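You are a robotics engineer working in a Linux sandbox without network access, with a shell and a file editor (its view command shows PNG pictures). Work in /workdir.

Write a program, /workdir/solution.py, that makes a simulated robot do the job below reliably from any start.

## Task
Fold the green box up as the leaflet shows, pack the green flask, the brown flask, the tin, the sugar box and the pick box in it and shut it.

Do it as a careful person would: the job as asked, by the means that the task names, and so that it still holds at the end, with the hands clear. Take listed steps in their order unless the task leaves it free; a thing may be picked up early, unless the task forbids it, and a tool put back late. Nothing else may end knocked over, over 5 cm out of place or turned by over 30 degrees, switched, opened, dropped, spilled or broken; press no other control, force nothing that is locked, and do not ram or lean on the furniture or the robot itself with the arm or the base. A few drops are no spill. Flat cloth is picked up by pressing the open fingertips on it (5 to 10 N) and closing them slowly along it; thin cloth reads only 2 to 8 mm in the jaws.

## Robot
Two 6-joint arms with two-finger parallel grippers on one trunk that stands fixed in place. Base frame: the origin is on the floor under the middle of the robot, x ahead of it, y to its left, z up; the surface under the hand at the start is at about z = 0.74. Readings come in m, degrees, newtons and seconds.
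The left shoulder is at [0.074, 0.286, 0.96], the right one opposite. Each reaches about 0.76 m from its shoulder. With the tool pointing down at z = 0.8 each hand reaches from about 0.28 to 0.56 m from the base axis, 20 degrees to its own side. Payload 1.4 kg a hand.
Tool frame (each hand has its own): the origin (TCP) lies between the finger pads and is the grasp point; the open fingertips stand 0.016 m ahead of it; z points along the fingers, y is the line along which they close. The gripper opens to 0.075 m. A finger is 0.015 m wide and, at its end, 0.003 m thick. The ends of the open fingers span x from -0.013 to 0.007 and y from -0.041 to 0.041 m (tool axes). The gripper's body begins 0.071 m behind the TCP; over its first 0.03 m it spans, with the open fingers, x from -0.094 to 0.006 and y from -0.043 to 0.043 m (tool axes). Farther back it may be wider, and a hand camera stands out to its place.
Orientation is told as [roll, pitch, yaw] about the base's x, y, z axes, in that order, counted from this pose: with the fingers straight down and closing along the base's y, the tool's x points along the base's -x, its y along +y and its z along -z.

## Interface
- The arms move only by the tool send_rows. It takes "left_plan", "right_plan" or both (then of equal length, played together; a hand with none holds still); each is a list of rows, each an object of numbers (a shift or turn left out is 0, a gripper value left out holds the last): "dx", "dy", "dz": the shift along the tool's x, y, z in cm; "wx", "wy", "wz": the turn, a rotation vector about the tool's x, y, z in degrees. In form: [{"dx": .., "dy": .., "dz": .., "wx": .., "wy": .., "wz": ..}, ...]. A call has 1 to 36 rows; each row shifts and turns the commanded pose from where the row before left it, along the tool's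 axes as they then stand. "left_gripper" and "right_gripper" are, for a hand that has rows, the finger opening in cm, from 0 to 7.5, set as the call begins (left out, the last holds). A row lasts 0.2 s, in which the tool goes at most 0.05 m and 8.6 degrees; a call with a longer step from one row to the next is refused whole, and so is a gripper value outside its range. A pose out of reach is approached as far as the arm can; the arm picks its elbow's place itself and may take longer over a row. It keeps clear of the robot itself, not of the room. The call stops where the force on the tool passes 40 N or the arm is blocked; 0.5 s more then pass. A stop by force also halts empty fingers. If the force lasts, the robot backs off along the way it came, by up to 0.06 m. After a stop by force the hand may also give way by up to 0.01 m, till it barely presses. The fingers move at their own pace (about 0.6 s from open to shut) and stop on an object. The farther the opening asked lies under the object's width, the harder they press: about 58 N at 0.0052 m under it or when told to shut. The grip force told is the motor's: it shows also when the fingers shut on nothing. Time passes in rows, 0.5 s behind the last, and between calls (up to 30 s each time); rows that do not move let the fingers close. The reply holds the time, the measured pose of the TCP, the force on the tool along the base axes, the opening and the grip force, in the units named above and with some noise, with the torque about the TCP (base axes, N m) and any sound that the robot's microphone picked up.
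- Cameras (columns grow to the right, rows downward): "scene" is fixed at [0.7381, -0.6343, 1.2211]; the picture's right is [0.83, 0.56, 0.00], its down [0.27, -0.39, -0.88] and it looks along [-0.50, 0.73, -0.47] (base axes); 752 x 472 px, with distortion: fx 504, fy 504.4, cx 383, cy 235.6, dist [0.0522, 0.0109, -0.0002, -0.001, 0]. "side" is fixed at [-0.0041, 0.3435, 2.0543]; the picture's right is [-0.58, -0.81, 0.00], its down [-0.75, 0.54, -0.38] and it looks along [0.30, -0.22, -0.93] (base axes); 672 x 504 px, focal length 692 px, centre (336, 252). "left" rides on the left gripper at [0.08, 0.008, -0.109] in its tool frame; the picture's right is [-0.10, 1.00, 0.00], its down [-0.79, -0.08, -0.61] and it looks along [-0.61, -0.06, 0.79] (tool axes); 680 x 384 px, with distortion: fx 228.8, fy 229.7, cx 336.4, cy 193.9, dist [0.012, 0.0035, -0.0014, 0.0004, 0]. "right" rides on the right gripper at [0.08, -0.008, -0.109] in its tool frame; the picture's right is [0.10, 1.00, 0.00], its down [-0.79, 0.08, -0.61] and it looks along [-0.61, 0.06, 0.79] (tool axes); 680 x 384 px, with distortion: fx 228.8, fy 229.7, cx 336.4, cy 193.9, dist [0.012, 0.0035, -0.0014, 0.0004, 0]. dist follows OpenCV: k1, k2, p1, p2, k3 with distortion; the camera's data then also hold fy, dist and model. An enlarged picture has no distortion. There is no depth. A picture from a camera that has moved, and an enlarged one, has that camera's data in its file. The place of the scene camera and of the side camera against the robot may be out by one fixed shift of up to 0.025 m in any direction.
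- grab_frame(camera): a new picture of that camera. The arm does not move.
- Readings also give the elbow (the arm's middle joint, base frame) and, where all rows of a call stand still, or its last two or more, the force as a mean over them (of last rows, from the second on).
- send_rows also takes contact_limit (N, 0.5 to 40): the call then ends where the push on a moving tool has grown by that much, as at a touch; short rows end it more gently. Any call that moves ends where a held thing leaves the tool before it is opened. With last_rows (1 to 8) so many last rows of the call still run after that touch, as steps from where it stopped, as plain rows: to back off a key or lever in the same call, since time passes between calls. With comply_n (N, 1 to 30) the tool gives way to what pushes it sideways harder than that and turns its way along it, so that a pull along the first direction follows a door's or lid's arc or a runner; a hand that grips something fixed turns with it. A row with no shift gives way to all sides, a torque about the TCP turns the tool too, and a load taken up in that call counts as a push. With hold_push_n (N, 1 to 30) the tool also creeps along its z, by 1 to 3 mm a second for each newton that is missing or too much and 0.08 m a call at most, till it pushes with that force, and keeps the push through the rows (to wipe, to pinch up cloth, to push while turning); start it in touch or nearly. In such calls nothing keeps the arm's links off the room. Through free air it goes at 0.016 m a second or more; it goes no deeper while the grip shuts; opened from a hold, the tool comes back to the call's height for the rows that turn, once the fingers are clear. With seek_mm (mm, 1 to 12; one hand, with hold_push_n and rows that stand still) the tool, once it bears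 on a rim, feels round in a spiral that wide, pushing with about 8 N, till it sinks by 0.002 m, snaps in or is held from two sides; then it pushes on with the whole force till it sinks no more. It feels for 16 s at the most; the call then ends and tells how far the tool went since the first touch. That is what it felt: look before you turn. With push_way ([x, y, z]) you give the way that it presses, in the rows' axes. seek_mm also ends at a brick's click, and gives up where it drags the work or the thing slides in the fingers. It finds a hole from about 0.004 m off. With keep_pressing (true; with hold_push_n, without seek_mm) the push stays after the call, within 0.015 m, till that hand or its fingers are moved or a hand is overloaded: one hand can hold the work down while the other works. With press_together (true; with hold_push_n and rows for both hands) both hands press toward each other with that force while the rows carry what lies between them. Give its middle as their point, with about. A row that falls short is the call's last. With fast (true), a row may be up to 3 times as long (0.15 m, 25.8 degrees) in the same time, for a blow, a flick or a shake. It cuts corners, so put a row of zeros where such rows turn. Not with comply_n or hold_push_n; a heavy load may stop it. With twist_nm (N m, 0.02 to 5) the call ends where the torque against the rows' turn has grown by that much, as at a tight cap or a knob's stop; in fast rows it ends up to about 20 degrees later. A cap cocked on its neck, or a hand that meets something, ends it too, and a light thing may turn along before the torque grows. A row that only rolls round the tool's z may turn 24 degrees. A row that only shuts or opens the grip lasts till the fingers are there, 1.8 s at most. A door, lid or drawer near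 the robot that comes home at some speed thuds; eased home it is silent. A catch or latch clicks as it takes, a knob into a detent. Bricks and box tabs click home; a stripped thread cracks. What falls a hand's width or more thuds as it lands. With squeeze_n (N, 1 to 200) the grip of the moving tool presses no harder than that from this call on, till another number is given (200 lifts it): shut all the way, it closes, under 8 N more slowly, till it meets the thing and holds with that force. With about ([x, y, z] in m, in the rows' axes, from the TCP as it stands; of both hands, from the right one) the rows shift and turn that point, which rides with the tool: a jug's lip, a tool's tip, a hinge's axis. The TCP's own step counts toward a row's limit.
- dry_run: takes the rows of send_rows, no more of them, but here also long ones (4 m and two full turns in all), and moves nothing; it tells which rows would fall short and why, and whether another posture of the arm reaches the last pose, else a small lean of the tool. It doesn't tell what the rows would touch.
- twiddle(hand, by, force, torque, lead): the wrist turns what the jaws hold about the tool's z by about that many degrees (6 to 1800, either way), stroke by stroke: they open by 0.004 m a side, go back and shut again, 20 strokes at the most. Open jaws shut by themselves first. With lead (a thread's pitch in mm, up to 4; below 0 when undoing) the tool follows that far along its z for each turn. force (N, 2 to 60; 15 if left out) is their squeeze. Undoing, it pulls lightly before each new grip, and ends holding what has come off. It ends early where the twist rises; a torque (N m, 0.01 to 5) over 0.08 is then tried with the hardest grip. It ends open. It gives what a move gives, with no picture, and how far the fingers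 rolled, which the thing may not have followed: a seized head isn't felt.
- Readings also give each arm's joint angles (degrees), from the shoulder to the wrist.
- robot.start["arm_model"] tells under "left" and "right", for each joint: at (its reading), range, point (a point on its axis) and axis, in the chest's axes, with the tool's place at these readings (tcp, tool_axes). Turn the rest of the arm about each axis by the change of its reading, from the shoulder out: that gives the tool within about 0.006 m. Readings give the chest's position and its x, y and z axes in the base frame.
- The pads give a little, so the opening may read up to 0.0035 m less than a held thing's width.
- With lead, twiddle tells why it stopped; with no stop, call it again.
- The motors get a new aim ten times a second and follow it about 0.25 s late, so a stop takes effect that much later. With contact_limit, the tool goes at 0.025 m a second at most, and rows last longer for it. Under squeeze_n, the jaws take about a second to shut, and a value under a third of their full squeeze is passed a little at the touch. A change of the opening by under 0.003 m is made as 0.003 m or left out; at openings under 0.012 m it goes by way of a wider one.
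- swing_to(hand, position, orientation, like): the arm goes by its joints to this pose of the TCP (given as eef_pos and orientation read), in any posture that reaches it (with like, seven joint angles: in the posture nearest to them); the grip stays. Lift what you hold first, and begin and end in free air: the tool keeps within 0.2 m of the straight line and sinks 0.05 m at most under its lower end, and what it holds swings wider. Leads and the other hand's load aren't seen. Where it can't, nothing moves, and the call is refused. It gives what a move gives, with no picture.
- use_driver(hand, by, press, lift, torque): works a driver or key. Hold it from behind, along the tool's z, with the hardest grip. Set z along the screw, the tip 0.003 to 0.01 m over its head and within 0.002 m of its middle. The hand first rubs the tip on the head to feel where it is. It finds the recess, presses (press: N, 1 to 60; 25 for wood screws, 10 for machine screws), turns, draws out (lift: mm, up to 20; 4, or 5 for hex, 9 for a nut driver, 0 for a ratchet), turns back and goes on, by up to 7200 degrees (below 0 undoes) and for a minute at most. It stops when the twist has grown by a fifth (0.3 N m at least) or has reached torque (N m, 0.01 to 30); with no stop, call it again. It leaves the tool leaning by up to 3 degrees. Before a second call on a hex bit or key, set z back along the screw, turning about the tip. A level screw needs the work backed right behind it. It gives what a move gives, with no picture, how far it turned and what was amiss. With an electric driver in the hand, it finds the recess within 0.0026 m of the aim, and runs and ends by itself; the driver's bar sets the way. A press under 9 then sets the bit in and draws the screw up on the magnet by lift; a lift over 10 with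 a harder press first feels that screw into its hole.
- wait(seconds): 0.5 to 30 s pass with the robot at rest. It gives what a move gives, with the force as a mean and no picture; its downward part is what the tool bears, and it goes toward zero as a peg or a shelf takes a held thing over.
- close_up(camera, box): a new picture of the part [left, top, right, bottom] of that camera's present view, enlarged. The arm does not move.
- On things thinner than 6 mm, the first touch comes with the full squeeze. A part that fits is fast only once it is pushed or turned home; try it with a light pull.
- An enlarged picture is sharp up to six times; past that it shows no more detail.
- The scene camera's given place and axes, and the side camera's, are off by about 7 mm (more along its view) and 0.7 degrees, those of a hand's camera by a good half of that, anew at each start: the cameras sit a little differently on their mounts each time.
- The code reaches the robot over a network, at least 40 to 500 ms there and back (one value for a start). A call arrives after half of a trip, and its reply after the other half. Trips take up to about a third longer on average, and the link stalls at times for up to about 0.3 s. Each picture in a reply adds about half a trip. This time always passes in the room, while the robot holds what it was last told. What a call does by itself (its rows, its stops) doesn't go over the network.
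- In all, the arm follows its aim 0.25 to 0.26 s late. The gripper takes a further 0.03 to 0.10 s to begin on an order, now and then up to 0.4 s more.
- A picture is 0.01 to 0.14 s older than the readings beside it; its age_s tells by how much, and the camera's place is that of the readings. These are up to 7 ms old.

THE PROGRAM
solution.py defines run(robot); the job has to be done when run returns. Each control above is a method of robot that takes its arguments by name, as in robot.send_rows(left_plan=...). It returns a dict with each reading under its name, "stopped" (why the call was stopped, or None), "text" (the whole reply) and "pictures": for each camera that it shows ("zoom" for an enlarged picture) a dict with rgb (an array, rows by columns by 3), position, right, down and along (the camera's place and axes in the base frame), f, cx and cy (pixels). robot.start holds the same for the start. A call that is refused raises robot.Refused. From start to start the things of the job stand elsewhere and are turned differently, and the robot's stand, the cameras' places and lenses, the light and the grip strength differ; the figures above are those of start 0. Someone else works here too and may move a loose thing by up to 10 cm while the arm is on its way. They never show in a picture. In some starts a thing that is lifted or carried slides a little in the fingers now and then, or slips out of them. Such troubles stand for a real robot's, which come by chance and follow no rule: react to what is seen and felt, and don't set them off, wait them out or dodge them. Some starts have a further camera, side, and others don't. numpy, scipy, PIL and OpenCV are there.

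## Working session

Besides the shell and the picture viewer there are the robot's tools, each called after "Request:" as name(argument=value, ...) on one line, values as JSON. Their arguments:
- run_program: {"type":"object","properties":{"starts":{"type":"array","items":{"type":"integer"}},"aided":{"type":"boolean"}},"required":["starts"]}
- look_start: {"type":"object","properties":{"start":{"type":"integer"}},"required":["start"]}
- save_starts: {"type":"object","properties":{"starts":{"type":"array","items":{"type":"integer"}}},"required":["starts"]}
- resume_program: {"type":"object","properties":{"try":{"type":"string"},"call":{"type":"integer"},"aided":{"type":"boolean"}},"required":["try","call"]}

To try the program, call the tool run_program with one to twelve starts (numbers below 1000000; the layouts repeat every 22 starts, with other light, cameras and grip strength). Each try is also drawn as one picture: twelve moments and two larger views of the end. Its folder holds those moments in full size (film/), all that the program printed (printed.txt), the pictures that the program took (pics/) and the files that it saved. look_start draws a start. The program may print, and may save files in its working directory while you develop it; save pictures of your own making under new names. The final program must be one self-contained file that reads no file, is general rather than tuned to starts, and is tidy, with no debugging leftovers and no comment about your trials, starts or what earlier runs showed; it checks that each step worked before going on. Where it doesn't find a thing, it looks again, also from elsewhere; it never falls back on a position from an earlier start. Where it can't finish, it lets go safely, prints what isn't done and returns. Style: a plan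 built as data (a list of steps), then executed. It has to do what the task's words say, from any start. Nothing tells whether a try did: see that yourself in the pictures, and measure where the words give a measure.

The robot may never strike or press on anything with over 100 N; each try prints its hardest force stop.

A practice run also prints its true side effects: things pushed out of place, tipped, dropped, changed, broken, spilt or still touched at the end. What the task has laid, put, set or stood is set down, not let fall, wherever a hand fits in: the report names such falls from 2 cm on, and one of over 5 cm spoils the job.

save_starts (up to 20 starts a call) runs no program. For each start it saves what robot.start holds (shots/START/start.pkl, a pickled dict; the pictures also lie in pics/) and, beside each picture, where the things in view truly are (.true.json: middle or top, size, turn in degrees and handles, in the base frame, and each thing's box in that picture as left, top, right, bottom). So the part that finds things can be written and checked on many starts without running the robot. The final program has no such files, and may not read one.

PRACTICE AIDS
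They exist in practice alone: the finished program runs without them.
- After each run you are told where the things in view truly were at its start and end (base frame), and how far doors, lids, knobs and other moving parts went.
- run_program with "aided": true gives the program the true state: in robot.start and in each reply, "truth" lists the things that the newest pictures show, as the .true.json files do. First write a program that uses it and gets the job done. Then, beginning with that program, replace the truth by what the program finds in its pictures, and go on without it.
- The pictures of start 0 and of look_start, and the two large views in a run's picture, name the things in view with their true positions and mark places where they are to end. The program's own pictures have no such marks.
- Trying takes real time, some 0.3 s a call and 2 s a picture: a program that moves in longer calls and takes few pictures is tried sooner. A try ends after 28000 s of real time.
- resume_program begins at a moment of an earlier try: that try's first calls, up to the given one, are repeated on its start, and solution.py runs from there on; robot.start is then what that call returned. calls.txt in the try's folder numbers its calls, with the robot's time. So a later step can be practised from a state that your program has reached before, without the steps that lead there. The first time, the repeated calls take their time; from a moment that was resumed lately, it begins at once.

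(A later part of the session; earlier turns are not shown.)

```bash
cd /workdir && cat src/h_packing.py
```

```text
# ---------------------------------------------------------------- packing
# The tray is turned with its lid away from the robot, so that the goods can be carried low.

PACKING = .26, 80         # the tray's y and yaw
SHUTTING = .28, 0
HANDOVER = .045           # the y at which the right hand lays a good down for the left one
# Each good's place in the tray, and how far the hand leans away from the side wall there. The tin lies beside
# the brown flask's neck, where there is room for a finger; v is given for that neck toward the front.
SLOTS = {"green flask": (.066, .004, -9), "brown flask": (.016, .004, 0), "tin": (-.031, .031, 0),
         "sugar box": (-.033, -.032, 0), "pick box": (-.075, 0, 9)}
ROOM = np.array([[-.099, -.08], [.099, .066]])        # what the wings and the flap leave free
INNER_WALLS = np.array([(.105, .0725, 0), (-.105, .0725, 0), (-.105, -.077, 0), (.105, -.077, 0)])
CARRY = {"right": .055, "left": .088}                 # the fingertips' height over the table
HOVER = .06
BESIDE, AHEAD = (.45, -.25), (.4, .2)
LOOKOUTS = [*(("right", BESIDE, tip_pose(attitude(*lean), (x, y, .96))) for x, y, lean in (
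    (.42, -.26, (180, -5)), (.3, -.26, (180, 5)), (.5, -.26, (180, -20)), (.4, -.4, (270,)), (.4, -.12, (270, 0, -10)))),
            ("left", AHEAD, tip_pose(attitude(180, -5), (.42, .15, .98))), ("left", AHEAD, tip_pose(attitude(180, 5), (.3, .2, .98))),
            ("scene", BESIDE, None), ("scene", AHEAD, None)]
# A grasp: the hand's pose in the good's frame as it takes the good and as it lays it, its opening,
# and the room that is left round the fingers.
Grasp = namedtuple("Grasp", "take lay opening gap")


def finger_points(opening):
    """Points on the outside of the fingers' ends, in the tool's frame."""
    return TIP + np.array([(x, s * (opening / 2 + y), -up) for s in (-1, 1) for up in (0, .011, .025, .04)
                           for x in (.006, -up / 2, -.007 - up) for y in (0, .003 + up / 3)])


class Packer(Folder):
    """Packs the goods: the right hand lays each down between the arms, and the left one takes it on from there."""

    def __init__(self, robot):
        super().__init__(robot)
        self.lying, self.missed, self.gripped = {}, [], 0

    def handover(self):
        return planar(max(.36, self.room[0] + .06), HANDOVER, TABLE, 180)

    def spot(self, camera, near, span, *wanted):
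        """The poses of the goods that a new picture shows within span of a place."""
        found = {name: X for name, (X, _) in find_goods(self.sight(camera), near, span, self.B, wanted).items()}
        self.lying.update(found)
        return found

    def glimpses(self, name):
        """Where a good seems to lie: where it was last seen, then as seen from one place after another."""
        if name in self.lying:
            yield self.lying.pop(name)
        for camera, near, lookout in LOOKOUTS:
            if lookout is not None:
                self.park("left" if camera == "right" else "right")
                self.travel(camera, self.eased(camera, lookout), 0)
            if name in self.spot(camera, near, .28, name):
                yield self.lying.pop(name)

    def gap(self, P, X, others):
        """How far the points P keep from the other goods, and from the tray's walls on the side on which X lies."""
        Q = apply(inv(self.B), P)
        beyond = outside(INNER_WALLS, Q[Q[:, 2] < HEM[2]])
        gaps = [-beyond if outside(INNER_WALLS, apply(inv(self.B), X[:3, 3])) < 0 else beyond - .01]
        for name, Y in others.items():
            Q = apply(inv(Y), P)
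            gaps.append(outside(GOODS[name].outline, Q[Q[:, 2] < GOODS[name].height]))
        return min(np.concatenate(gaps), default=1)

    @staticmethod
    def stacked(name, X, others):
        """X, raised as far as the good lies on others."""
        P = apply(X, np.vstack([GOODS[name].outline * share for share in (0, .4, .7)]))
        above = np.any([outside(GOODS[other].outline, apply(inv(Y), P)) < -.002 for other, Y in others.items()], 0)
        return shifted(X, min(.018, .045 * np.mean(above)) * UP)

    def grasp_for(self, h, name, X, to, others, shunned):
        """The grasp with room for the fingers that the arm reaches best both at X and with its camera along the x of to."""
        good, options = GOODS[name], []
        spins = range(0, 360, 30 if good.round else 90 if good.length < .06 and h == "right" else 180)
        for roll in (0, 4, -4, 8, -8, 12, -12):
            for spin, tilt in itertools.product(spins, range(-36, 21, 4)):
                R, width = attitude(spin) @ rot((0, 1, 0), tilt), good.across(spin)
                take = tip_pose(R @ rot((1, 0, 0), roll), (good.hold, 0, .007 + .0002 * abs(roll)))
                lay = planar(0, 0, 0, -spin) @ tip_pose(R, (good.hold, 0, .007))
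                reached = [self.arm[h].joints_for(shifted(T, .025 * UP)) for T in (X @ take, to @ lay)]
                depth = intrusion(shifted(fk(h, reached[0][0]), -.03 * UP), HOVER)[0]
                margin = min(6 - 1000 * depth, *(min(m, q[2] - 30) for q, m in reached))
                for spare in (.024, .016, .01):
                    gap = self.gap(apply(X @ take, finger_points(width + spare)), X, others)
                    if gap > .002:
                        break
                cost = (abs(tilt + 8) + 4 * abs(roll) + 2000 * (width - good.width) + 10 * max(0, 6 - margin) - .1 * margin
                        + 500 * (.024 - spare) + 4000 * max(0, .002 - gap) + .03 * apart(self.goal(h), X @ take)[1]
                        + 25 * sum(apart(T, X @ take)[1] < 15 for T in shunned))
                options.append((cost, Grasp(take, lay, width + spare, gap)))
            if min(cost for cost, _ in options) < 4 * abs(roll) + 16:
                break
        return min(options, key=lambda option: option[0])[1]

    def shove(self, h, name, X, grasp, others, anyhow):
        """Draws a good into the open with the shut fingertips pressed on its top; tells its new pose, or None."""
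        good = GOODS[name]
        rim = apply(X, np.vstack([good.outline, (good.outline + np.roll(good.outline, 1, 0)) / 2])) * [1, 1, 0] + FLOOR * UP

        def room(shift):
            return min(.03, self.gap(rim + shift, X, others))

        shifts = [far * rot(UP, angle)[:, 0] for far in (.012, .024, .04) for angle in range(0, 360, 30)]
        shift = max(shifts, key=lambda d: room(d) + .5 * room(d / 2) + .02 * d @ unit((self.handover() - X)[:3, 3]))
        if room(shift) < room(0) + .004 and not anyhow:
            return None
        T = tip_pose(rot(np.cross(UP, shift), 8) @ (X @ grasp.take)[:3, :3], apply(X, (good.hold, 0, good.height)))
        T, push = self.eased(h, T), -5 * UP + 2 * unit(shift)
        self.go({h: [Way(shifted(T, .05 * UP), rest=2)]}, {h: 0}, squeeze_n=200)
        self.go({h: [Way(T, speed=.04), Way(force=-5 * UP, rest=1), Way(shifted(T, shift), push, .03, rest=1), Way(),
                     Way(shifted(T, shift + .05 * UP))]})
        return shifted(X, shift)

    def hover(self, h, name, X, to):
        """Brings the open hand over the good that seems to lie at X; tells its pose and the grasp, or None if it is not there."""
        shunned = self.missed
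        grasp, stuck = self.grasp_for(h, name, X, to, {}, shunned), len(shunned) % 3 == 2
        for _ in range(6):
            T = X @ grasp.take
            self.missed = shunned + [T]
            low = X[0, 3] < self.B[0, 3] + .05 or X[1, 3] < 0
            self.travel(h, self.eased(h, shifted(T, HOVER * UP)), grasp.opening, CARRY[h] if low else None)
            others = self.spot(h, X[:2, 3], .12, name)
            if name not in others:
                self.missed = shunned
                return None
            others = {**{other: self.B @ Y for other, Y in self.packed.items()}, **others}
            X = self.stacked(name, others.pop(name), others)
            grasp = self.grasp_for(h, name, X, to, others, shunned)
            moved = self.shove(h, name, X, grasp, others, stuck) if stuck or grasp.gap < -.003 else None
            if moved is not None:
                X, stuck = moved, False
            elif apart(X @ grasp.take, T)[0] < .025 and apart(X @ grasp.take, T)[1] < 20:
                break
        return X, grasp

    def take_up(self, h, name, X, grasp):
        good, T = GOODS[name], X @ grasp.take
        self.go({h: [Way(self.eased(h, shifted(T, HOVER * UP)), speed=.05), Way(shifted(T, .025 * UP), speed=.05)]}, {h: grasp.opening})
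        self.settle(h)
        self.go({h: [Way(T, speed=.04)]})
        if (self.now(h) - self.goal(h))[2, 3] > .008:
            raise Trouble(f"the fingers do not get round the {name}")
        self.go({h: [Way(rest=6)]}, {h: 0}, squeeze_n=good.squeeze)
        if not good.height - .006 < self.width(h) < grasp.opening - .003:
            raise Trouble(f"the {name} is not between the fingers")
        self.carried, self.gripped, self.missed = (h, name, inv(grasp.take)), self.width(h), []

    def holds(self):
        """Whether the carried good is still between the fingers."""
        return self.width(self.carried[0]) > self.gripped - .009

    def carry(self, T):
        h = self.carried[0]
        self.travel(h, shifted(T, UP * (TABLE + CARRY[h] - apply(T, TIP)[2])), height=CARRY[h])

    def lay(self, T):
        """Sets the carried good down from above, with the hand at T."""
        h, name, _ = self.carried
        self.go({h: [Way(shifted(T, .028 * UP), speed=.06)]})
        self.settle(h)
        self.go({h: [Way(T, speed=.03), Way(force=-1.5 * UP, rest=1)]})
        if not self.holds():
            raise Trouble(f"the {name} has slipped from the fingers")
        self.let_go()
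        self.go({h: [Way(rest=2), Way(shifted(T, .03 * UP), speed=.04), Way(shifted(T, .07 * UP))]},
                {h: self.width(h) + .007}, squeeze_n=200)

    def let_go(self):
        """Notes that the carried good now lies about under the hand."""
        (h, name, X), self.carried = self.carried, None
        X = self.now(h) @ X
        self.lying[name] = planar(X[0, 3], X[1, 3], TABLE, yaw_of(X))

    def hand_over(self):
        """Lays the carried good down between the arms."""
        G = inv(self.carried[2])
        T = self.handover() @ planar(0, 0, 0, -np.degrees(np.arctan2(G[1, 0], G[0, 0]))) @ G
        self.carry(T)
        self.lay(T)

    def slot(self, name):
        """A good's place in the tray, its x toward the front wall."""
        u, v, lean = SLOTS[name]
        neck = np.sign(self.packed["brown flask"][1, 0]) if "brown flask" in self.packed else 1
        return self.B @ pose(rot((0, 1, 0), lean) @ rot(UP, 90), (u, v * neck - .003, THICK / 2 + abs(lean) * .0003))

    def astray(self, *names):
        """Looks into the tray, from two sides if need be; tells the goods that it does not see lie clear of the walls."""
        for view in ("walls", "whole"):
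            self.survey(view)
            for name, X in self.spot("left", self.B[:2, 3], .1, *names).items():
                outline = apply(inv(self.B) @ X, GOODS[name].outline)[:, :2]
                if name in names and (ROOM[0] < outline).all() and (outline < ROOM[1]).all():
                    self.packed[name], names = inv(self.B) @ X, [other for other in names if other != name]
            if not names:
                break
        return names

    def pack(self, name):
        self.packed.pop(name, None)
        self.station("middle", *PACKING)
        for X in self.glimpses(name):
            if X[1, 3] < HANDOVER - .04:
                if self.goal("left")[1, 3] < .2:
                    self.park("left")
                found = self.hover("right", name, X, self.handover())
                if found is None:
                    continue
                self.take_up("right", name, *found)
                self.hand_over()
                X = self.lying[name]
            self.park("right")
            found = self.hover("left", name, X, self.slot(name))
            if found is not None:
                self.take_up("left", name, *found)
                self.carry(self.slot(name) @ found[1].lay)
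                if not self.look("left", search=True):
                    raise Trouble("the box is not where it was")
                self.carry(self.slot(name) @ found[1].lay)
                self.lay(self.slot(name) @ found[1].lay)
                if self.astray(name):
                    raise Trouble(f"the {name} does not lie well in the box")
                return
        raise Trouble(f"the {name} is not to be seen")

    def check_goods(self):
        """Turns the tray back for shutting and sees that all goods lie well in it."""
        self.station("middle", *SHUTTING)
        for name in self.astray(*GOODS):
            self.pack(name)
            raise Trouble(f"the {name} had to be packed anew")

    def on_lid(self, angle, press=0, radius=.09, speed=.08, rest=0, push=0):
        """The right hand's way to where it holds the lid at an angle, with the back wall upright."""
        return Way(self.behind_lid(min(90, 88 + angle / 45), angle, radius), np.array([0, push, -press]), speed, rest=rest)

    def lid_held(self):
        """The lid's angle, as the right hand's fingertips on it tell it."""
        _, v, z = apply(inv(self.B) @ self.now("right"), TIP) - PANELS["back"].at - .053 * UP
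        return np.degrees(np.arctan2(v, z)) + 2

    def together(self, left, right):
        self.go({"left": self.placed(left), "right": self.placed(right)})

    def tuck_flap(self):
        """Pushes the lid over with the right hand; the left one backs the box, then bends the flap in and leads it down."""
        def guide(v, z, push=0, rest=0):
            return Way(tip_pose(attitude(180, 0, 30), (0, v, z)), np.array([0, -push, 0]), .06, rest=rest)

        def beside_edge(lid, flap):
            F = frames(np.eye(4), {"back": 90, "lid": lid, "flap": flap})["flap"]
            return apply(F, PANELS["flap"].at - (0, .044, 0))[1:] + (.0025, -.008)

        back, lid = self.angles["back"], self.angles["lid"]
        radius, press = (.133, 2.5) if lid < 25 else (.05, 1)
        self.approach("left", guide(.103, .065).pose, 0)
        self.work("left", guide(.098, .03), guide(.087, .025))
        self.travel("right", self.B @ self.behind_lid(back, lid, radius, .025), 0)
        self.angles.update(back=50, lid=45)
        self.work("right", *(Way(self.behind_lid(a, lid, radius), speed=.08) for a in np.linspace(back, 88, 4)),
                  *(self.on_lid(a, 0, r) for a, r in np.linspace((lid, radius), (max(lid, 52), .09), 5)[1:]))
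        self.together([guide(.11, .035), guide(.114, .1)], [self.on_lid(61, press, speed=.05)])
        if self.lid_held() < 53:
            raise Trouble("a wing stands on the side wall")
        lid = min(self.lid_held(), 67)
        self.work("left", guide(*beside_edge(lid, 50) + (.012, 0)),
                  *(guide(*beside_edge(lid, a), push) for a, push in np.linspace((55, 0), (97, 2), 5)))
        v, z = .064, beside_edge(lid, 106)[1]
        for push in (2.2, 3.5, 5, 7):
            self.together([guide(v, z, push, 2)], [self.on_lid(61, press, push=push / 2)])
            if apply(inv(self.B) @ self.now("left"), TIP)[1] < v + .002:
                break
        self.together([guide(v, height, push) for height in np.linspace(z, .055, 5)[1:]],
                      [self.on_lid(a, 4, push=push / 2) for a in np.linspace(63, 76, 7)[1:]])
        for press in (6, 8, 10, 12, 15, 18):      # till the flap's edge slides off the finger, behind the front wall
            self.work("right", self.on_lid(78, press, speed=.03, rest=2, push=push / 2))
            if self.lid_held() > 78:
                break
        self.together([guide(.088, .066), guide(.11, .12)], [self.on_lid(80, 4)])

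    def shut_lid(self):
        """Tucks the flap in and presses the lid down: lightly at first, since a flap that has stayed outside would bend."""
        tucked = self.angles["lid"] > 70
        if tucked:
            self.park("left")
            self.travel("right", self.B @ self.behind_lid(self.angles["back"], self.angles["lid"], .09, .02), 0)
            self.work("right", Way(self.behind_lid(self.angles["back"], 88, .09), -8 * UP, .04))
        else:
            self.station("middle", *SHUTTING)
            self.tuck_flap()
        down = self.on_lid(90, 14 if tucked else 5, speed=.03, rest=3)
        self.work("right", down)
        if self.lid_held() < 89:      # a flap that stands on the goods springs off them when it is eased
            self.work("right", self.on_lid(79, 1, speed=.03, rest=4), down)
        if self.lid_held() < 87:
            raise Trouble("the lid does not go down")
        self.dwell(6)
        self.work("right", Way(), Way(self.behind_lid(90, 90, .09, .06)))
        self.angles.update(back=89, lid=91, flap=88)
        self.park("right")
        self.dwell(5)
        self.survey("whole", "back", "lid")
        if self.angles["back"] + self.angles["lid"] < 176:
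            raise Trouble("the lid is not down")
```

```bash
cd /workdir && cat src/f_bench.py
```

```text
# ---------------------------------------------------------------- finding and shifting the box

FLOOR = TABLE + THICK / 2
PARKING = {"left": tip_pose(attitude(200), (.3, .47, .94)), "right": tip_pose(attitude(180), (.33, -.3, .95))}
VIEWS = {"whole": tip_pose(attitude(180), (-.07, -.03, .21)), "walls": tip_pose(attitude(90), (0, .03, .21)),
         "wings": tip_pose(attitude(90, 0, 10), (0, -.1, .2)), "flap": tip_pose(attitude(90, 0, 15), (0, -.2, .2))}
# Views to calibrate from: the fingertips' place in the box's frame, and the hand's spin, sideways lean and outward tilt.
FIRST_LESSONS = {"left": [(-.06, .05, .12, 0, 0, 15), (0, -.05, .1, 60, 0, 10)]}
LESSONS = {"left": [(-.06, .05, .12, 0, 0, 15), (.1, -.02, .1, 85, 0, 10), (-.1, -.05, .1, 85, 0, 10),
                    (0, -.1, .1, -75, 20, 10), (.1, -.2, .1, 0, -25, 35), (0, .03, .2, -90, 0, 0)],
           "right": [(-.08, -.3, .14, 0, 0, 25), (-.03, -.25, .1, 70, 0, 30), (0, -.2, .1, -70, 15, 35),
                     (0, -.15, .1, 0, -20, 45)]}
FRONT_GRIP = tip_pose(attitude(180, -15), (0, .0783, .026))
NEAR_GRIP = tip_pose(attitude(270), (-.1064, -.03, .028))
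LID_BRACE = (-.02, -.26), (180, -10, -15)
LIDS = (45, 20), (51, 50), (89, 91)      # the angles of the back wall and the lid: open, sprung back and shut


class Bench(Hands):
    """Knows where the box stands and how it is folded, and shifts it to where the hands reach it well."""

    def __init__(self, robot):
        super().__init__(robot)
        self.B, self.angles, self.locked = None, dict(FLAT), False
        self.room, self.leeway, self.braced, self.packed = None, 0, {}, {}

    def sight(self, camera):
        picture = self.robot.grab_frame(camera=camera)["pictures"][camera]
        C = self.now(camera) @ self.arm[camera].mount() if camera in HANDS else camera_pose(picture)
        hiding = [apply(self.now(h), piece) for h in HANDS for piece in hand_hulls(self.width(h))]
        if self.carried:
            h, name, X = self.carried
            hiding.append(apply(self.now(h) @ X, GOODS[name].hull))
        return Sight(picture, C, hiding)

    def clearance(self):
        """The height at which a hand passes over the box."""
        F = frames(np.eye(4), self.angles)
        return .03 + max(.02, *(apply(F[name], panel.outline)[:, 2].max() for name, panel in PANELS.items()))

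    def placed(self, ways):
        return [way._replace(pose=None if way.pose is None else self.B @ way.pose, force=self.B[:3, :3] @ way.force)
                for way in ways]

    def work(self, h, *ways, width=None, **options):
        """Moves a hand along ways that are given in the box's frame."""
        self.go({h: self.placed(ways)}, None if width is None else {h: width}, **options)

    def travel(self, h, T, width=None, height=None):
        """Brings a hand over the box to a pose; the opening changes only once the fingers are clear."""
        self.braced.pop(h, None)
        height = height or self.clearance()
        ways = self.over(h, T, height)
        if width is None:
            return self.go({h: ways})
        if abs(width - self.width(h)) > .003 and apply(self.goal(h), TIP)[2] < TABLE + height - .02:
            self.go({h: ways[:2]})
            ways = ways[2:]
        self.go({h: ways}, {h: width}, squeeze_n=200)

    def park(self, h):
        if apart(self.goal(h), PARKING[h])[0] > .02:
            self.travel(h, self.eased(h, PARKING[h]), height=self.B is None and .1)

    def look(self, h, changed=(), search=False):
        """Takes the box's place and the changed folds from a hand's picture; tells whether it shows the box so."""
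        whole = self.sight(h)
        spread = {name: 15 if name in changed else 3 if abs(angle) > 5 else 1 for name, angle in self.angles.items()}

        def fitted(place, angles):
            sight = whole.without([apply(place @ X, GOODS[name].hull) for name, X in self.packed.items()])
            fit = sight.fit(sight.C, place, angles, spread)
            yield fit
            if changed:
                yield sight.fit(sight.C, fit.place, sight.refold(fit.camera, fit.place, fit.angles, changed), spread, (5, 3, 3))

        guesses = [self.angles] + [{**self.angles, "back": back, "lid": lid} for back, lid in LIDS if "lid" in changed]
        fits = [fit for angles in guesses for fit in fitted(self.B, angles)]
        if search and max(fits, key=lambda f: f.merit).share < .7:
            fits += [fit for angles in guesses for place in whole.search(self.B, angles)[:4] for fit in fitted(place, angles)]
        fit = max(fits, key=lambda f: (f.angles["back"] + f.angles["lid"] < 186, f.merit))
        shown = {name: fit.angles[name] for name in changed if fit.doubt[name] < 6 and -9 < fit.angles[name] < 112}
        if not fit.sound or "lid" in changed and "lid" not in shown:
            return False
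        self.B = fit.place
        self.angles.update(shown)
        return True

    def survey(self, view="whole", *changed):
        """Looks the box over with the left hand, from elsewhere too if need be."""
        for view in (view, "walls" if view == "whole" else "whole"):
            self.travel("left", self.eased("left", self.B @ VIEWS[view]), 0)
            if self.look("left", changed, search=True):
                return
        raise Trouble("the box is not to be seen")

    def approach(self, h, T, width=None, height=None):
        """Brings a hand to a pose in the box's frame, and sees from there that the box has not been moved."""
        before = self.B
        self.travel(h, self.B @ T, width, height)
        if not self.look(h) or apart(before, self.B)[0] > .02:
            self.park(h)
            self.survey()
            if apart(before, self.B)[0] > .02:
                raise Trouble("the box has been moved")
            self.park("left")
            self.travel(h, self.B @ T, width)
        self.work(h, Way(T, speed=.03))
        self.settle(h)

    def brace(self, h, at, lean):
        """Holds the card down with shut fingers, well inside the table's edge."""
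        if self.braced.get(h) != (at, lean):
            T = self.B @ tip_pose(attitude(*lean), (*at, THICK / 2))
            T = shifted(T, (max(0, self.room[0] + .015 - apply(T, TIP)[0]), 0, 0))
            T = self.roomy(h, self.eased(h, T), -20 * UP)
            self.travel(h, shifted(T, .012 * UP), 0)
            self.go({h: [Way(T, speed=.03), Way(force=-20 * UP, rest=1)]})
            self.braced[h] = at, lean

    def find_flat(self):
        """Finds the flat blank roughly, with whichever camera shows it."""
        for camera in ("scene", "left", "side", "right"):
            if camera in self.robot.start["pictures"]:
                sight = self.sight(camera)
                seen_from = find_blank(sight)
                if seen_from is not None:
                    B = sight.C @ inv(seen_from)
                    return planar(B[0, 3], B[1, 3], FLOOR, yaw_of(B))
        raise Trouble("the blank is not to be seen")

    def learn(self, h, T):
        self.travel(h, self.eased(h, T), 0, .09)
        sight = self.sight(h)
        seen_from = find_blank(sight, self.B)
        if seen_from is None and not self.arm[h].seen:
            seen_from = find_blank(sight)
        if seen_from is not None:
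            if h == "left" and not self.arm[h].seen:
                self.B = shifted(self.B, (sight.C - self.B @ seen_from)[:3, 3] * [1, 1, 0])
            self.arm[h].learn(self.joints(h), self.B @ seen_from)

    def calibrate(self, lessons):
        """Learns where the hands truly are from their views of the flat blank."""
        self.arm["left"].seen = []
        self.learn("left", self.B @ VIEWS["whole"])
        for h, views in lessons.items():
            for *place, spin, lean, tilt in views:
                tip = apply(self.B, place)
                out = unit((tip - foot(h)) * [1, 1, 0])
                self.learn(h, tip_pose(rot(np.cross(out, UP), tilt) @ rot(out, lean) @ rot(UP, spin) @ tool(-UP, -out), tip))
            if len(self.arm[h].seen) < min(len(views), 4):
                raise Trouble(f"the {h} hand's camera does not show the blank")
            if "right" in lessons:
                self.park(h)
        before = self.B
        self.survey()
        if apart(before, self.B)[0] > .006:
            raise Trouble("the blank has been moved")

    def set_up(self):
        """Finds the blank, draws it in front of the left arm and calibrates both arms on it."""
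        self.arm = {h: Arm(h) for h in HANDS}
        self.B = self.find_flat()
        self.calibrate(FIRST_LESSONS)
        if self.room is None:
            near = min(apply(self.B, panel.outline)[:, 0].min() for panel in PANELS.values())
            self.room = near, self.B[0, 3] + .215
        self.station("far")
        self.calibrate(LESSONS)

    def station(self, side, y=.35, yaw=0):
        """Shifts the box so that the left hand can work on its far side, its near side or its middle."""
        arm, (table_edge, leaflet) = self.arm["left"], self.room
        far = min(foot("left")[0] + arm.x[6] / 1000 + .513, leaflet) - .16
        nearest = self.roomy("left", tip_pose(rot((0, 1, 0), -6) @ attitude(270), (.21, y, TABLE)), (5, 0, -20))
        near = max(nearest[0, 3] + .14, table_edge + .18) + min(self.leeway, .036)
        least, walled = max(.37, table_edge + .1), self.angles["near"] > 70
        low, high = {"far": (min(least, far - .03), far), "near": (near, max(near + .03, .45)),
                     "middle": (min(least, far - .01), far + .02)}[side]
        for _ in range(8):
            askew = (yaw_of(self.B) - yaw + 180) % 360 - 180
            if low <= self.B[0, 3] <= high and abs(self.B[1, 3] - y) < .018 and abs(askew) <= (3 if walled else 14):
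                return
            if abs(askew) > 14 and not walled and abs(self.B[1, 3] - y) < .05:
                self.brace("right", *LID_BRACE)
                self.drag(self.B @ hinged(UP, -np.clip(askew, -18, 18), np.array([*LID_BRACE[0], 0])))
                self.park("right")
            else:
                self.park("right")
                to = planar(np.clip(self.B[0, 3], low + .015, high - .015), y, FLOOR, yaw)
                (self.slide if walled else self.drag)(to)
            self.survey()
        raise Trouble("the box does not come to its place")

    def drag(self, to):
        """Draws the blank over the table with the fingertips pressed on its base."""
        T, down = tip_pose(attitude(180), (0, 0, THICK / 2)), -20 * UP
        self.approach("left", shifted(T, .02 * UP), .075)
        pull = down + 10 * unit((to - self.B)[:3, 3])
        self.work("left", Way(T, speed=.03), Way(force=down, rest=1))
        self.go({"left": [Way(force=pull), Way(to @ T, pull, .06, rest=1), Way(force=down), Way(),
                          Way(shifted(to @ T, .03 * UP))]})
        self.B = blend(self.B, to, .9)

    def grip_wall(self, grip=FRONT_GRIP):
        self.approach("left", shifted(grip, .045 * UP), .035 if self.locked else .045)
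        self.work("left", Way(grip, speed=.05))
        self.work("left", Way(rest=5), width=0, squeeze_n=30)
        if self.width("left") > .016 or self.locked and self.width("left") < .004:
            raise Trouble("the wall is not between the fingers")

    def carry_wall(self, to, grip=FRONT_GRIP):
        shares = np.linspace(0, 1, int(apart(self.B, to)[1] / 15) + 2)[1:]
        self.go({"left": [Way(blend(self.B, to, t) @ grip, -2 * UP, .06) for t in shares] + [Way(force=-2 * UP)]})
        self.B = to

    def release_wall(self, grip=FRONT_GRIP):
        self.work("left", Way(rest=2), Way(shifted(grip, .06 * UP)), width=.035, squeeze_n=200)

    def slide(self, to):
        """Slides the box over the table by a wall that stands."""
        grip = FRONT_GRIP if self.locked else NEAR_GRIP
        self.grip_wall(grip)
        self.carry_wall(to, grip)
        self.release_wall(grip)
```

```bash
cd /workdir && cat src/b_box.py src/c_seeing.py; cat dev/t3.py
```

```text
# ---------------------------------------------------------------- the box
# Its frame lies in the middle of the base: u runs away from the robot, v toward the front wall.

THICK = .0028
SET = .58         # the share of a bend that stays
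Panel = namedtuple("Panel", "parent at axis outline")


def make_panels():
    """The blank's panels, from their measures in mm: each with its crease and its outline."""
    def both(half):
        return half + [(-u, v) for u, v in half[::-1]]

    table = {
        "base": (None, (0, 0), (0, 0), both([(106.4, -81.6), (106.4, 81.8)])),
        "front": ("base", (0, 81.8), (1, 0), both([(107.8, 81.8), (107.8, 135)])),
        "top": ("front", (0, 135), (1, 0), both([(103.6, 135), (103.6, 142)])),
        "inner": ("top", (0, 142), (1, 0),
                  both([(103.3, 142), (100.3, 192.2), (77, 192.2), (74.5, 195.5), (44, 195.5), (41.5, 192.2)])),
        "back": ("base", (0, -81.6), (-1, 0), both([(106.4, -134.6), (106.4, -81.6)])),
        "lid": ("back", (0, -134.6), (-1, 0), both([(102.4, -287.5), (102.4, -134.6)])),
        "flap": ("lid", (0, -287.5), (-1, 0), both([(85.3, -331.5), (98, -287.5)]))}
    wall = [(106.4, -78.3), (159.5, -78.3), (159.5, 78.3), (106.4, 78.3)]
    ear = [(110, 78.3), (157.5, 78.3), (157.5, 118), (147.5, 138), (110, 138)]
    wing = [(101.9, -280.7), (146.8, -262), (146.8, -189.5), (137.5, -171), (129, -158), (120, -148.8),
            (110.5, -142.8), (101.9, -140.8)]
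    for side, s in (("far", 1), ("near", -1)):
        def mirrored(points, t=1):
            return [(s * u, t * v) for u, v in points][::s * t]
        table[side] = ("base", (s * 106.4, 0), (0, -s), mirrored(wall))
        table[side + " front ear"] = (side, (s * 133, 78.3), (1, 0), mirrored(ear))
        table[side + " back ear"] = (side, (s * 133, -78.3), (-1, 0), mirrored(ear, -1))
        table[side + " wing"] = ("lid", (s * 101.9, -211), (0, -s), mirrored(wing))
    return {name: Panel(parent, np.array([*at, 0]) / 1000, np.array([*axis, 0.]),
                        np.array([(u, v, 0) for u, v in outline]) / 1000)
            for name, (parent, at, axis, outline) in table.items()}


PANELS = make_panels()
NAMES = list(PANELS)
FLAT = dict.fromkeys(NAMES[1:], 0.)


def frames(B, angles):
    """The pose of each panel of a box that stands at B."""
    F = {"base": B}
    for name in NAMES[1:]:
        panel = PANELS[name]
        F[name] = F[panel.parent] @ hinged(panel.axis, angles.get(name, 0), panel.at)
    return F


def hangs_on(name, other):
    return name is not None and (name == other or hangs_on(PANELS[name].parent, other))


def inside(outline, P):
    a, b = outline[:, None], np.roll(outline, -1, 0)[:, None]
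    x, y = P[None, :, 0], P[None, :, 1]
    at = (b[..., 0] - a[..., 0]) * (y - a[..., 1]) / (b[..., 1] - a[..., 1] + 1e-12) + a[..., 0]
    return (((a[..., 1] > y) != (b[..., 1] > y)) & (x < at)).sum(0) % 2 == 1


def outside(outline, P):
    """How far each of the points P lies outside a convex, counter-clockwise outline; below 0 inside it."""
    out = np.array([unit(np.cross(b - a, UP)) for a, b in zip(outline, np.roll(outline, -1, 0))])
    return (P @ out.T - (outline * out).sum(1)).max(-1)


def first_hit(F, eye, P):
    """Where the rays from eye through the points P first meet a panel, as a share of the way to P."""
    first = np.full(len(P), np.inf)
    for name, panel in PANELS.items():
        I = inv(F[name])
        e = apply(I, eye)
        d = apply(I, P) - e
        t = -e[2] / np.where(np.abs(d[:, 2]) < 1e-9, 1e-9, d[:, 2])
        first = np.where((t > 0) & (t < first) & inside(panel.outline, e + d * t[:, None]), t, first)
    return first


class Marks:
    """Points along the panels' outlines and on their faces, to compare with a picture."""

    def __init__(self):
        edge, face = [], []
        for i, (name, panel) in enumerate(PANELS.items()):
            joined = [p.outline for n, p in PANELS.items() if n == panel.parent or p.parent == name]
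            for a, b in zip(panel.outline, np.roll(panel.outline, -1, 0)):
                count, along = round(np.linalg.norm(b - a) / .006), unit(b - a)
                out = np.cross(along, UP)
                for s in (np.arange(count) + .5) / count if count > 1 else ():
                    p = a + (b - a) * s
                    edge.append((i, *p, *along, *out, not any(inside(o, p[None] + out * .005)[0] for o in joined)))
            low, high = panel.outline.min(0), panel.outline.max(0)
            grid = np.array([(u, v, 0) for u in np.arange(low[0] + .007, high[0] - .004, .013)
                             for v in np.arange(low[1] + .007, high[1] - .004, .013)]).reshape(-1, 3)
            face += [(i, *p) for p in grid[inside(panel.outline, grid)]]
        edge, face = np.array(edge), np.array(face)
        self.panel, self.cut = edge[:, 0].astype(int), edge[:, 10] > 0
        self.front_ear, self.back_ear = (np.array([ear in name for name in NAMES])[self.panel] for ear in ("front ear", "back ear"))
        self.point, self.along, self.out = edge[:, 1:4], edge[:, 4:7], edge[:, 7:10]
        self.face_panel, self.face = face[:, 0].astype(int), face[:, 1:]
        self.hangs = np.array([[hangs_on(name, other) for other in NAMES] for name in NAMES])

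    def faces(self, F):
        T = np.array([F[name] for name in NAMES])[self.face_panel]
        return np.einsum("nij,nj->ni", T[:, :3, :3], self.face) + T[:, :3, 3]


MARKS = Marks()


class Crease:
    """A panel's crease as it lies in the room, at a place along it."""

    def __init__(self, F, name, along):
        panel = PANELS[name]
        parent, flat = F[panel.parent], np.cross(UP, panel.axis)
        self.length = ((panel.outline - panel.at) @ flat).max()
        self.at = apply(parent, np.where(panel.axis != 0, along, panel.at))
        self.flat, self.up, self.axis = (parent[:3, :3] @ d for d in (flat, UP, panel.axis))

    def out(self, angle):
        """The direction from the crease along the panel, folded by that angle."""
        return rot(self.axis, angle) @ self.flat

    def inward(self, angle):
        """The direction in which the panel folds on."""
        return rot(self.axis, angle) @ self.up


# ---------------------------------------------------------------- seeing the box

def camera_pose(picture):
    U, _, V = np.linalg.svd(np.column_stack([picture["right"], picture["down"], picture["along"]]))
    return pose(U @ V, picture["position"])


def project(picture, C, P):
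    """The pixels at which a camera at C sees the points P; far outside for what lies behind it."""
    Q = apply(inv(C), P)
    x, y = (np.where(Q[..., 2] > .01, Q[..., i] / np.maximum(Q[..., 2], .01), 99) for i in (0, 1))
    k1, k2, p1, p2, k3 = picture.get("dist", (0,) * 5)
    r = np.minimum(x * x + y * y, 4)
    x, y = x * k + 2 * p1 * x * y + p2 * (r + 2 * x * x), y * k + p1 * (r + 2 * y * y) + 2 * p2 * x * y
    return np.stack([picture["f"] * x + picture["cx"], picture.get("fy", picture["f"]) * y + picture["cy"]], -1)


def rays(picture, xy):
    K = np.array([[picture["f"], 0, picture["cx"]], [0, picture.get("fy", picture["f"]), picture["cy"]], [0, 0, 1]])
    dist = np.array(picture.get("dist", (0,) * 5), float)
    flat = cv2.undistortPoints(np.asarray(xy, float).reshape(-1, 1, 2), K, dist)[:, 0]
    return np.column_stack([flat, np.ones(len(flat))])


def sample(image, xy):
    xy = np.clip(xy, -99, 9999).astype(np.float32)
    return cv2.remap(image, xy[..., 0], xy[..., 1], cv2.INTER_LINEAR, borderMode=cv2.BORDER_CONSTANT)


def dot(a, b):
    return (a * b).sum(-1)


def hand_hulls(width):
    """The corners of convex pieces that cover a hand, in its tool frame (given in mm from the fingertips)."""
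    w = width * 500
    fingers = [[(x, s * (w + y), up) for up, back, thick in ((-2, -9, 4), (60, -94, 28), (84, -94, 30)) for x in (8, back)
                for y in (-1, thick)] for s in (-1, 1)]
    body = itertools.product((10, -96), (-52, 52), (83, 105))
    wrist = itertools.product((0, -90), (-45, 45), (105, 260))
    return [np.array(list(piece)) * [.001, .001, -.001] + TIP for piece in (*fingers, body, wrist)]


class Sight:
    """A picture, the pose of its camera, and which of its pixels are green or hidden by the given convex pieces."""

    def __init__(self, picture, C, hiding=()):
        self.picture, self.C, self.hiding = picture, C, hiding
        r, g, b = cv2.split(cv2.GaussianBlur(picture["rgb"].astype(np.float32), (0, 0), .8))
        self.greenness, self.shade = g - (r + b) / 2, g
        self.green = ((g > 1.14 * r + 2) & (g > 1.04 * b + 2) & (g > 20)).astype(np.uint8)
        self.open = np.zeros(g.shape, np.float32)
        self.open[3:-3, 3:-3] = 1
        for piece in hiding:
            xy = project(picture, C, piece)
            xy = xy[np.abs(xy).max(1) < 3000]
            if len(xy) > 2:
                cv2.fillConvexPoly(self.open, cv2.convexHull(np.round(xy).astype(np.int32)), 0)
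        self.open = cv2.erode(self.open, np.ones((5, 5), np.uint8))
        self.vote = self.open * (2. * self.green - 1).astype(np.float32)

    def without(self, pieces):
        """The same sight with more of it hidden."""
        return type(self)(self.picture, self.C, [*self.hiding, *pieces]) if pieces else self

    def edges(self, C, F, reach, only=True):
        """The marks at which the green, or its shade, should change, with how far off and how clearly it does so."""
        eye, T = C[:3, 3], np.array([F[name] for name in NAMES])[MARKS.panel]
        P, along, out = (np.einsum("nij,nj->ni", T[:, :3, :3], v) for v in (MARKS.point, MARKS.along, MARKS.out))
        facing = T[:, :3, 2] * np.sign(dot(eye - T[:, :3, 3], T[:, :3, 2]))[:, None]
        P = P + T[:, :3, 3] + facing * THICK / 2
        xy = project(self.picture, C, P)
        broadside = dot(facing, eye - P) > .1 * np.linalg.norm(eye - P, axis=1)
        walled_in = MARKS.front_ear & (F["top"][2, 2] < -.9)
        i = np.flatnonzero((sample(self.open, xy[None])[0] > .9) & broadside & ~walled_in & only)
        P, along, out, facing, xy = P[i], along[i], out[i], facing[i], xy[i]
        slope = np.stack([(project(self.picture, C, P + e * 1e-4) - xy) / 1e-4 for e in np.eye(3)], 1)
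        n = np.einsum("ni,nij->nj", along, slope)[:, ::-1] * [1, -1]
        n /= np.linalg.norm(n, axis=1, keepdims=True) + 1e-12
        slope = np.einsum("nij,nj->ni", slope, n)
        flip = np.sign(dot(slope, out))[:, None]
        n, slope = n * flip, slope * flip
        aside = slope / (dot(slope, slope)[:, None] + 1e-12)
        gap = np.maximum(3, .004 * np.linalg.norm(slope, axis=1))[:, None]
        free = np.isinf(first_hit(F, eye, P + aside * gap)) & np.isinf(first_hit(F, eye, P + aside * gap * 2))
        rim = (-dot(slope, facing) * THICK > 1.2) & (P[:, 2] > F["base"][2, 3] + .008)
        shaded = MARKS.back_ear[i] & (np.abs(facing[:, 2]) < .85) & ~free
        keep = free | MARKS.cut[i] & (rim | shaded) & (first_hit(F, eye, P + out * .001) > .985)
        i, P, xy, n, slope, shaded = i[keep], P[keep], xy[keep], n[keep], slope[keep], shaded[keep, None]
        if not len(i):
            return i, P, slope, np.zeros(0), np.zeros(0)
        steps = np.arange(-reach - 2, reach + 2.1, .5)
        line = xy[:, None] + n[:, None] * steps[None, :, None]
        profile, seen = np.where(shaded, sample(self.shade, line), sample(self.greenness, line)), sample(self.open, line) > .9
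        drop = (profile[:, :-4] - profile[:, 4:]) * seen[:, :-4] * seen[:, 4:]
        drop = np.where(shaded, np.abs(drop), drop)
        clear = np.clip(drop / (.3 * np.maximum(profile[:, :-4], 0) + 3), 0, 1.5)
        j = np.clip((clear * np.exp(-.5 * (steps[2:-2] / (.8 * reach + 1)) ** 2)).argmax(1), 2, len(steps) - 7)
        rows = np.arange(len(i))
        near = np.maximum(drop[rows[:, None], j[:, None] + np.arange(-2, 3)], 0) ** 2 + 1e-9
        off = steps[j + 2] + near @ np.arange(-1, 1.1, .5) / near.sum(1)
        return i, P, slope, off, np.clip(clear[rows, j] * 1.5 - .5, 0, 1)

    def covered(self, C, F):
        """How much green and how much else the box covers in the picture, in patches of about a mark's worth."""
        mask = np.zeros(self.green.shape, np.uint8)
        for name, panel in PANELS.items():
            xy = project(self.picture, C, apply(F[name], panel.outline))
            xy = xy[np.abs(xy).max(1) < 3000]
            if len(xy) > 2:
                cv2.fillPoly(mask, [np.round(xy).astype(np.int32)], 1)
        votes = self.vote[mask > 0]
        return (votes > 0).sum() / 80, (votes < 0).sum() / 80

    def evidence(self, C, F, name):
        """How well a panel, and what hangs on it, lies where the picture shows it."""
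        _, _, _, off, clear = self.edges(C, F, 4, MARKS.hangs[MARKS.panel, NAMES.index(name)])
        return (clear / (1 + (off / 4) ** 2) - .3).sum() + np.subtract(*self.covered(C, F))

    def fit(self, start, B, angles, spread, reaches=(12, 8, 5, 3, 3), camera=(.0015, .3), box=(.01, 3)):
        """Fits the box's place, its folds and the camera's pose, each as free as its spread lets it."""
        prior = np.r_[[box[0]] * 2, np.radians(box[1]), [camera[0]] * 3, [np.radians(camera[1])] * 3,
                      np.radians([spread.get(name, .01) for name in NAMES[1:]])]
        x = np.zeros(len(prior))

        def state():
            turned = pose(Rotation.from_rotvec(x[6:9]).as_matrix() @ start[:3, :3], start[:3, 3] + x[3:6])
            return (shifted(B, (x[0], x[1], 0)) @ pose(rot(UP, np.degrees(x[2]))), turned,
                    {name: angles[name] + d for name, d in zip(NAMES[1:], np.degrees(x[9:]))})

        for reach in reaches:
            place, C, folds = state()
            F = frames(place, folds)
            i, P, slope, off, clear = self.edges(C, F, reach)
            hinges = [dot(slope, np.cross(F[name][:3, :3] @ PANELS[name].axis, P - apply(F[name], PANELS[name].at)))
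                      * MARKS.hangs[MARKS.panel[i], k] for k, name in enumerate(NAMES) if k]
            J = np.column_stack([slope[:, :2], dot(slope, np.cross(UP, P - place[:3, 3])), -slope,
                                 -np.cross(P - C[:3, 3], slope), *hinges])
            step, left = np.zeros(len(x)), off
            for scale in (1, .6, .35, .35):
                w = .4 * clear / (1 + (left / (reach * scale + .3)) ** 2) ** 2
                H = J.T @ (J * w[:, None]) + np.diag(prior ** -2.)
                step = np.linalg.solve(H, J.T @ (w * off) - x / prior ** 2)
                left = off - J @ step
            x += step
        place, C, folds = state()
        good = (clear > .3) & (np.abs(left) < 1.3)
        doubt = np.sqrt(np.diag(np.linalg.inv(H)))
        green, other = self.covered(C, frames(place, folds))
        return Fit(place, C, folds, dict(zip(NAMES[1:], np.degrees(doubt[9:]))), good.sum(), good.sum() / max(len(good), 1),
                   green / (green + other + 1), good.sum() - .3 * len(good) + green - other)

    def search(self, B, angles, span=.13, turn=36):
        """The places round B at which the box would cover the most green, the best first."""
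        P = MARKS.faces(frames(np.eye(4), angles))[::2]
        grid = np.array([(u, v, 0) for u in np.arange(-span, span + .001, .01) for v in np.arange(-span, span + .001, .01)])
        found = []
        for yaw in range(-turn, turn + 1, 4):
            turned = B @ pose(rot(UP, yaw))
            score = sample(self.vote, project(self.picture, self.C, apply(turned, P)[None] + grid[:, None])).sum(1)
            found.append((score.max(), shifted(turned, grid[score.argmax()])))
        return [place for _, place in sorted(found, key=lambda f: -f[0])]

    def refold(self, C, B, angles, names):
        """The angles with each named fold set to where the picture speaks most for it."""
        angles = dict(angles)
        for name in names:
            tried = np.arange(0, 106, 4.)
            angles[name] = max(tried, key=lambda a: self.evidence(C, frames(B, {**angles, name: a}), name))
        return angles


class Fit(namedtuple("Fit", "place camera angles doubt count share cover merit")):
    """A fitted box, with the count and the share of its edge marks that were met and how green its faces are."""

    @property
    def sound(self):
        return self.count >= 25 and self.share > .55 and self.cover > .7


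def flat_distances():
    """The signed distance to the flat blank's outline, on a grid of 1 mm."""
    mask = np.zeros((800, 1000), np.uint8)
    for panel in PANELS.values():
        cv2.fillPoly(mask, [np.round((panel.outline[:, 1::-1] * 1000 + [550, 400]) * 16).astype(np.int32)], 1, shift=4)
    mask = cv2.morphologyEx(mask, cv2.MORPH_CLOSE, np.ones((7, 7), np.uint8))
    return (cv2.distanceTransform(1 - mask, cv2.DIST_L2, 5) - cv2.distanceTransform(mask, cv2.DIST_L2, 5)) / 1000


FLAT_DISTANCES = flat_distances()


def find_blank(sight, guess=None):
    """The camera's pose in the frame of the flat blank, or None if the picture does not show the blank."""
    count, labels, stats, _ = cv2.connectedComponentsWithStats(
        cv2.morphologyEx(sight.green, cv2.MORPH_CLOSE, np.ones((5, 5), np.uint8)))
    if count < 2:
        return None
    blob = (labels == 1 + stats[1:, 4].argmax()).astype(np.uint8)
    xy = max(cv2.findContours(blob, cv2.RETR_EXTERNAL, cv2.CHAIN_APPROX_NONE)[0], key=len)[:, 0]
    light = sight.picture["rgb"].mean(2)
    dark = ((light < .62 * np.median(light[blob > 0])) & (blob == 0)).astype(np.uint8)
    dark = cv2.dilate(cv2.morphologyEx(dark, cv2.MORPH_OPEN, np.ones((6, 6), np.uint8)), np.ones((9, 9), np.uint8))
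    xy = xy[(sight.open[xy[:, 1], xy[:, 0]] > 0) & (dark[xy[:, 1], xy[:, 0]] == 0)]
    if len(xy) < 80:
        return None
    body = np.argwhere(blob)[:, ::-1]
    border, body = (rays(sight.picture, p[::max(1, len(p) // n)]) for p, n in ((xy, 250), (body, 150)))

    def on_card(X, D):
        d = D @ X[:3, :3].T
        return X[:3, 3] + d * ((THICK / 2 - X[2, 3]) / np.minimum(d[:, 2], -.03))[:, None]

    def distance(X, D):
        return ndimage.map_coordinates(FLAT_DISTANCES, (on_card(X, D)[:, :2] * 1000 + [400, 550]).T, order=1, mode="nearest")

    def moved(x, X):
        return planar(x[0], x[1], x[6], x[2]) @ nudge(X, np.r_[0, 0, 0, np.radians(x[3:6])])

    def misfit(x, X):
        X = moved(x, X)
        return np.r_[distance(X, border), np.maximum(distance(X, body), 0), x[3:6] * .001, x[6] * .3]

    if guess is None:
        X = shifted(sight.C, -TABLE * UP)
        X = shifted(X, -np.percentile(on_card(X, border), (3, 97), 0).mean(0) * [1, 1, 0])
        seeds = [planar(0, v, 0, yaw) @ X for yaw in range(0, 360, 30) for v in (-.13, -.065, 0)]
    else:
        seeds = [inv(guess) @ sight.C]
    found = []
    for X in seeds:
        x = np.zeros(7)
        for scale in (.03, .01, .004):
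            x = least_squares(misfit, x, args=(X,), loss="cauchy", f_scale=scale, max_nfev=15,
                              x_scale=[.01, .01, 2, 2, 2, 2, .01]).x
        r = misfit(x, X)
        found.append((np.mean(np.abs(r[:len(border)]) < .003) - np.mean(r[len(border):-4] > .003), moved(x, X)))
    X = max(found, key=lambda f: f[0])[1]
    fit = sight.fit(X, np.eye(4), FLAT, {}, (6, 4, 3, 3), camera=(.02, 6), box=(1e-6, 1e-4))
    return fit.camera if fit.count > 60 and fit.share > .5 and fit.cover > .75 else None


exec(open('/workdir/dev/lib2.py').read())
for f in sorted(glob.glob('/workdir/src/[e-f]_*.py')): exec(compile(open(f).read(), f, 'exec'))
class Off(Bench):
    def __init__(s,shot): s.B,s.angles,s.si,s.packed=shot['B'],dict(shot['angles']),sight_of(shot),shot.get('packed',{})
    def sight(s,h,goods_hide=False): return s.si
def one(r):
    E=[];out=[];A={}
    for n,s in shots(r).items():
        if 'changed' not in s or s['tB'] is None: continue
        o=Off(s); ok=o.look(s['camera'],s['changed'],s['search']); D=inv(o.B)@s['tB']; e=np.r_[D[:2,3]*1000,yaw_of(D)]
        for k in s['changed']: A.setdefault(k.replace('far','').replace('near','').strip() or 'side',[]).append(o.angles[k]-s['tA'].get(k,0))
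        da={k:round(o.angles[k]-s['tA'].get(k,0)) for k in s['changed'] if abs(o.angles[k]-s['tA'].get(k,0))>7}
        if ok: E.append(e)
        if not ok or np.abs(e-np.median(E[-9:] or [e],0)).max()>6: out.append('%s:%d%s %s'%(r[1:3]+r[9:],n,'' if ok else ' BAD',np.round(e).astype(int)))
        if da: out.append('%s:%d %s'%(r[1:3]+r[9:],n,da))
    return E,out,A
if __name__=='__main__':
    from multiprocessing import Pool
    runs=[os.path.basename(d) for a in sys.argv[1:] for d in sorted(glob.glob('/workdir/runs/'+a+'*'))]
    R=Pool(2).map(one,runs); E=np.array([e for r in R for e in r[0]]); print(len(E),'mean',E.mean(0).round(1),'rms',np.sqrt((E**2).mean(0)).round(2))
    for k in sorted({k for r in R for k in r[2]}): a=np.array([x for r in R for x in r[2].get(k,[])]); print('%s %.1f+-%.1f'%(k,a.mean(),a.std()),end='; ')
    print(); print(*[o for r in R for o in r[1]],sep=' | ')
```

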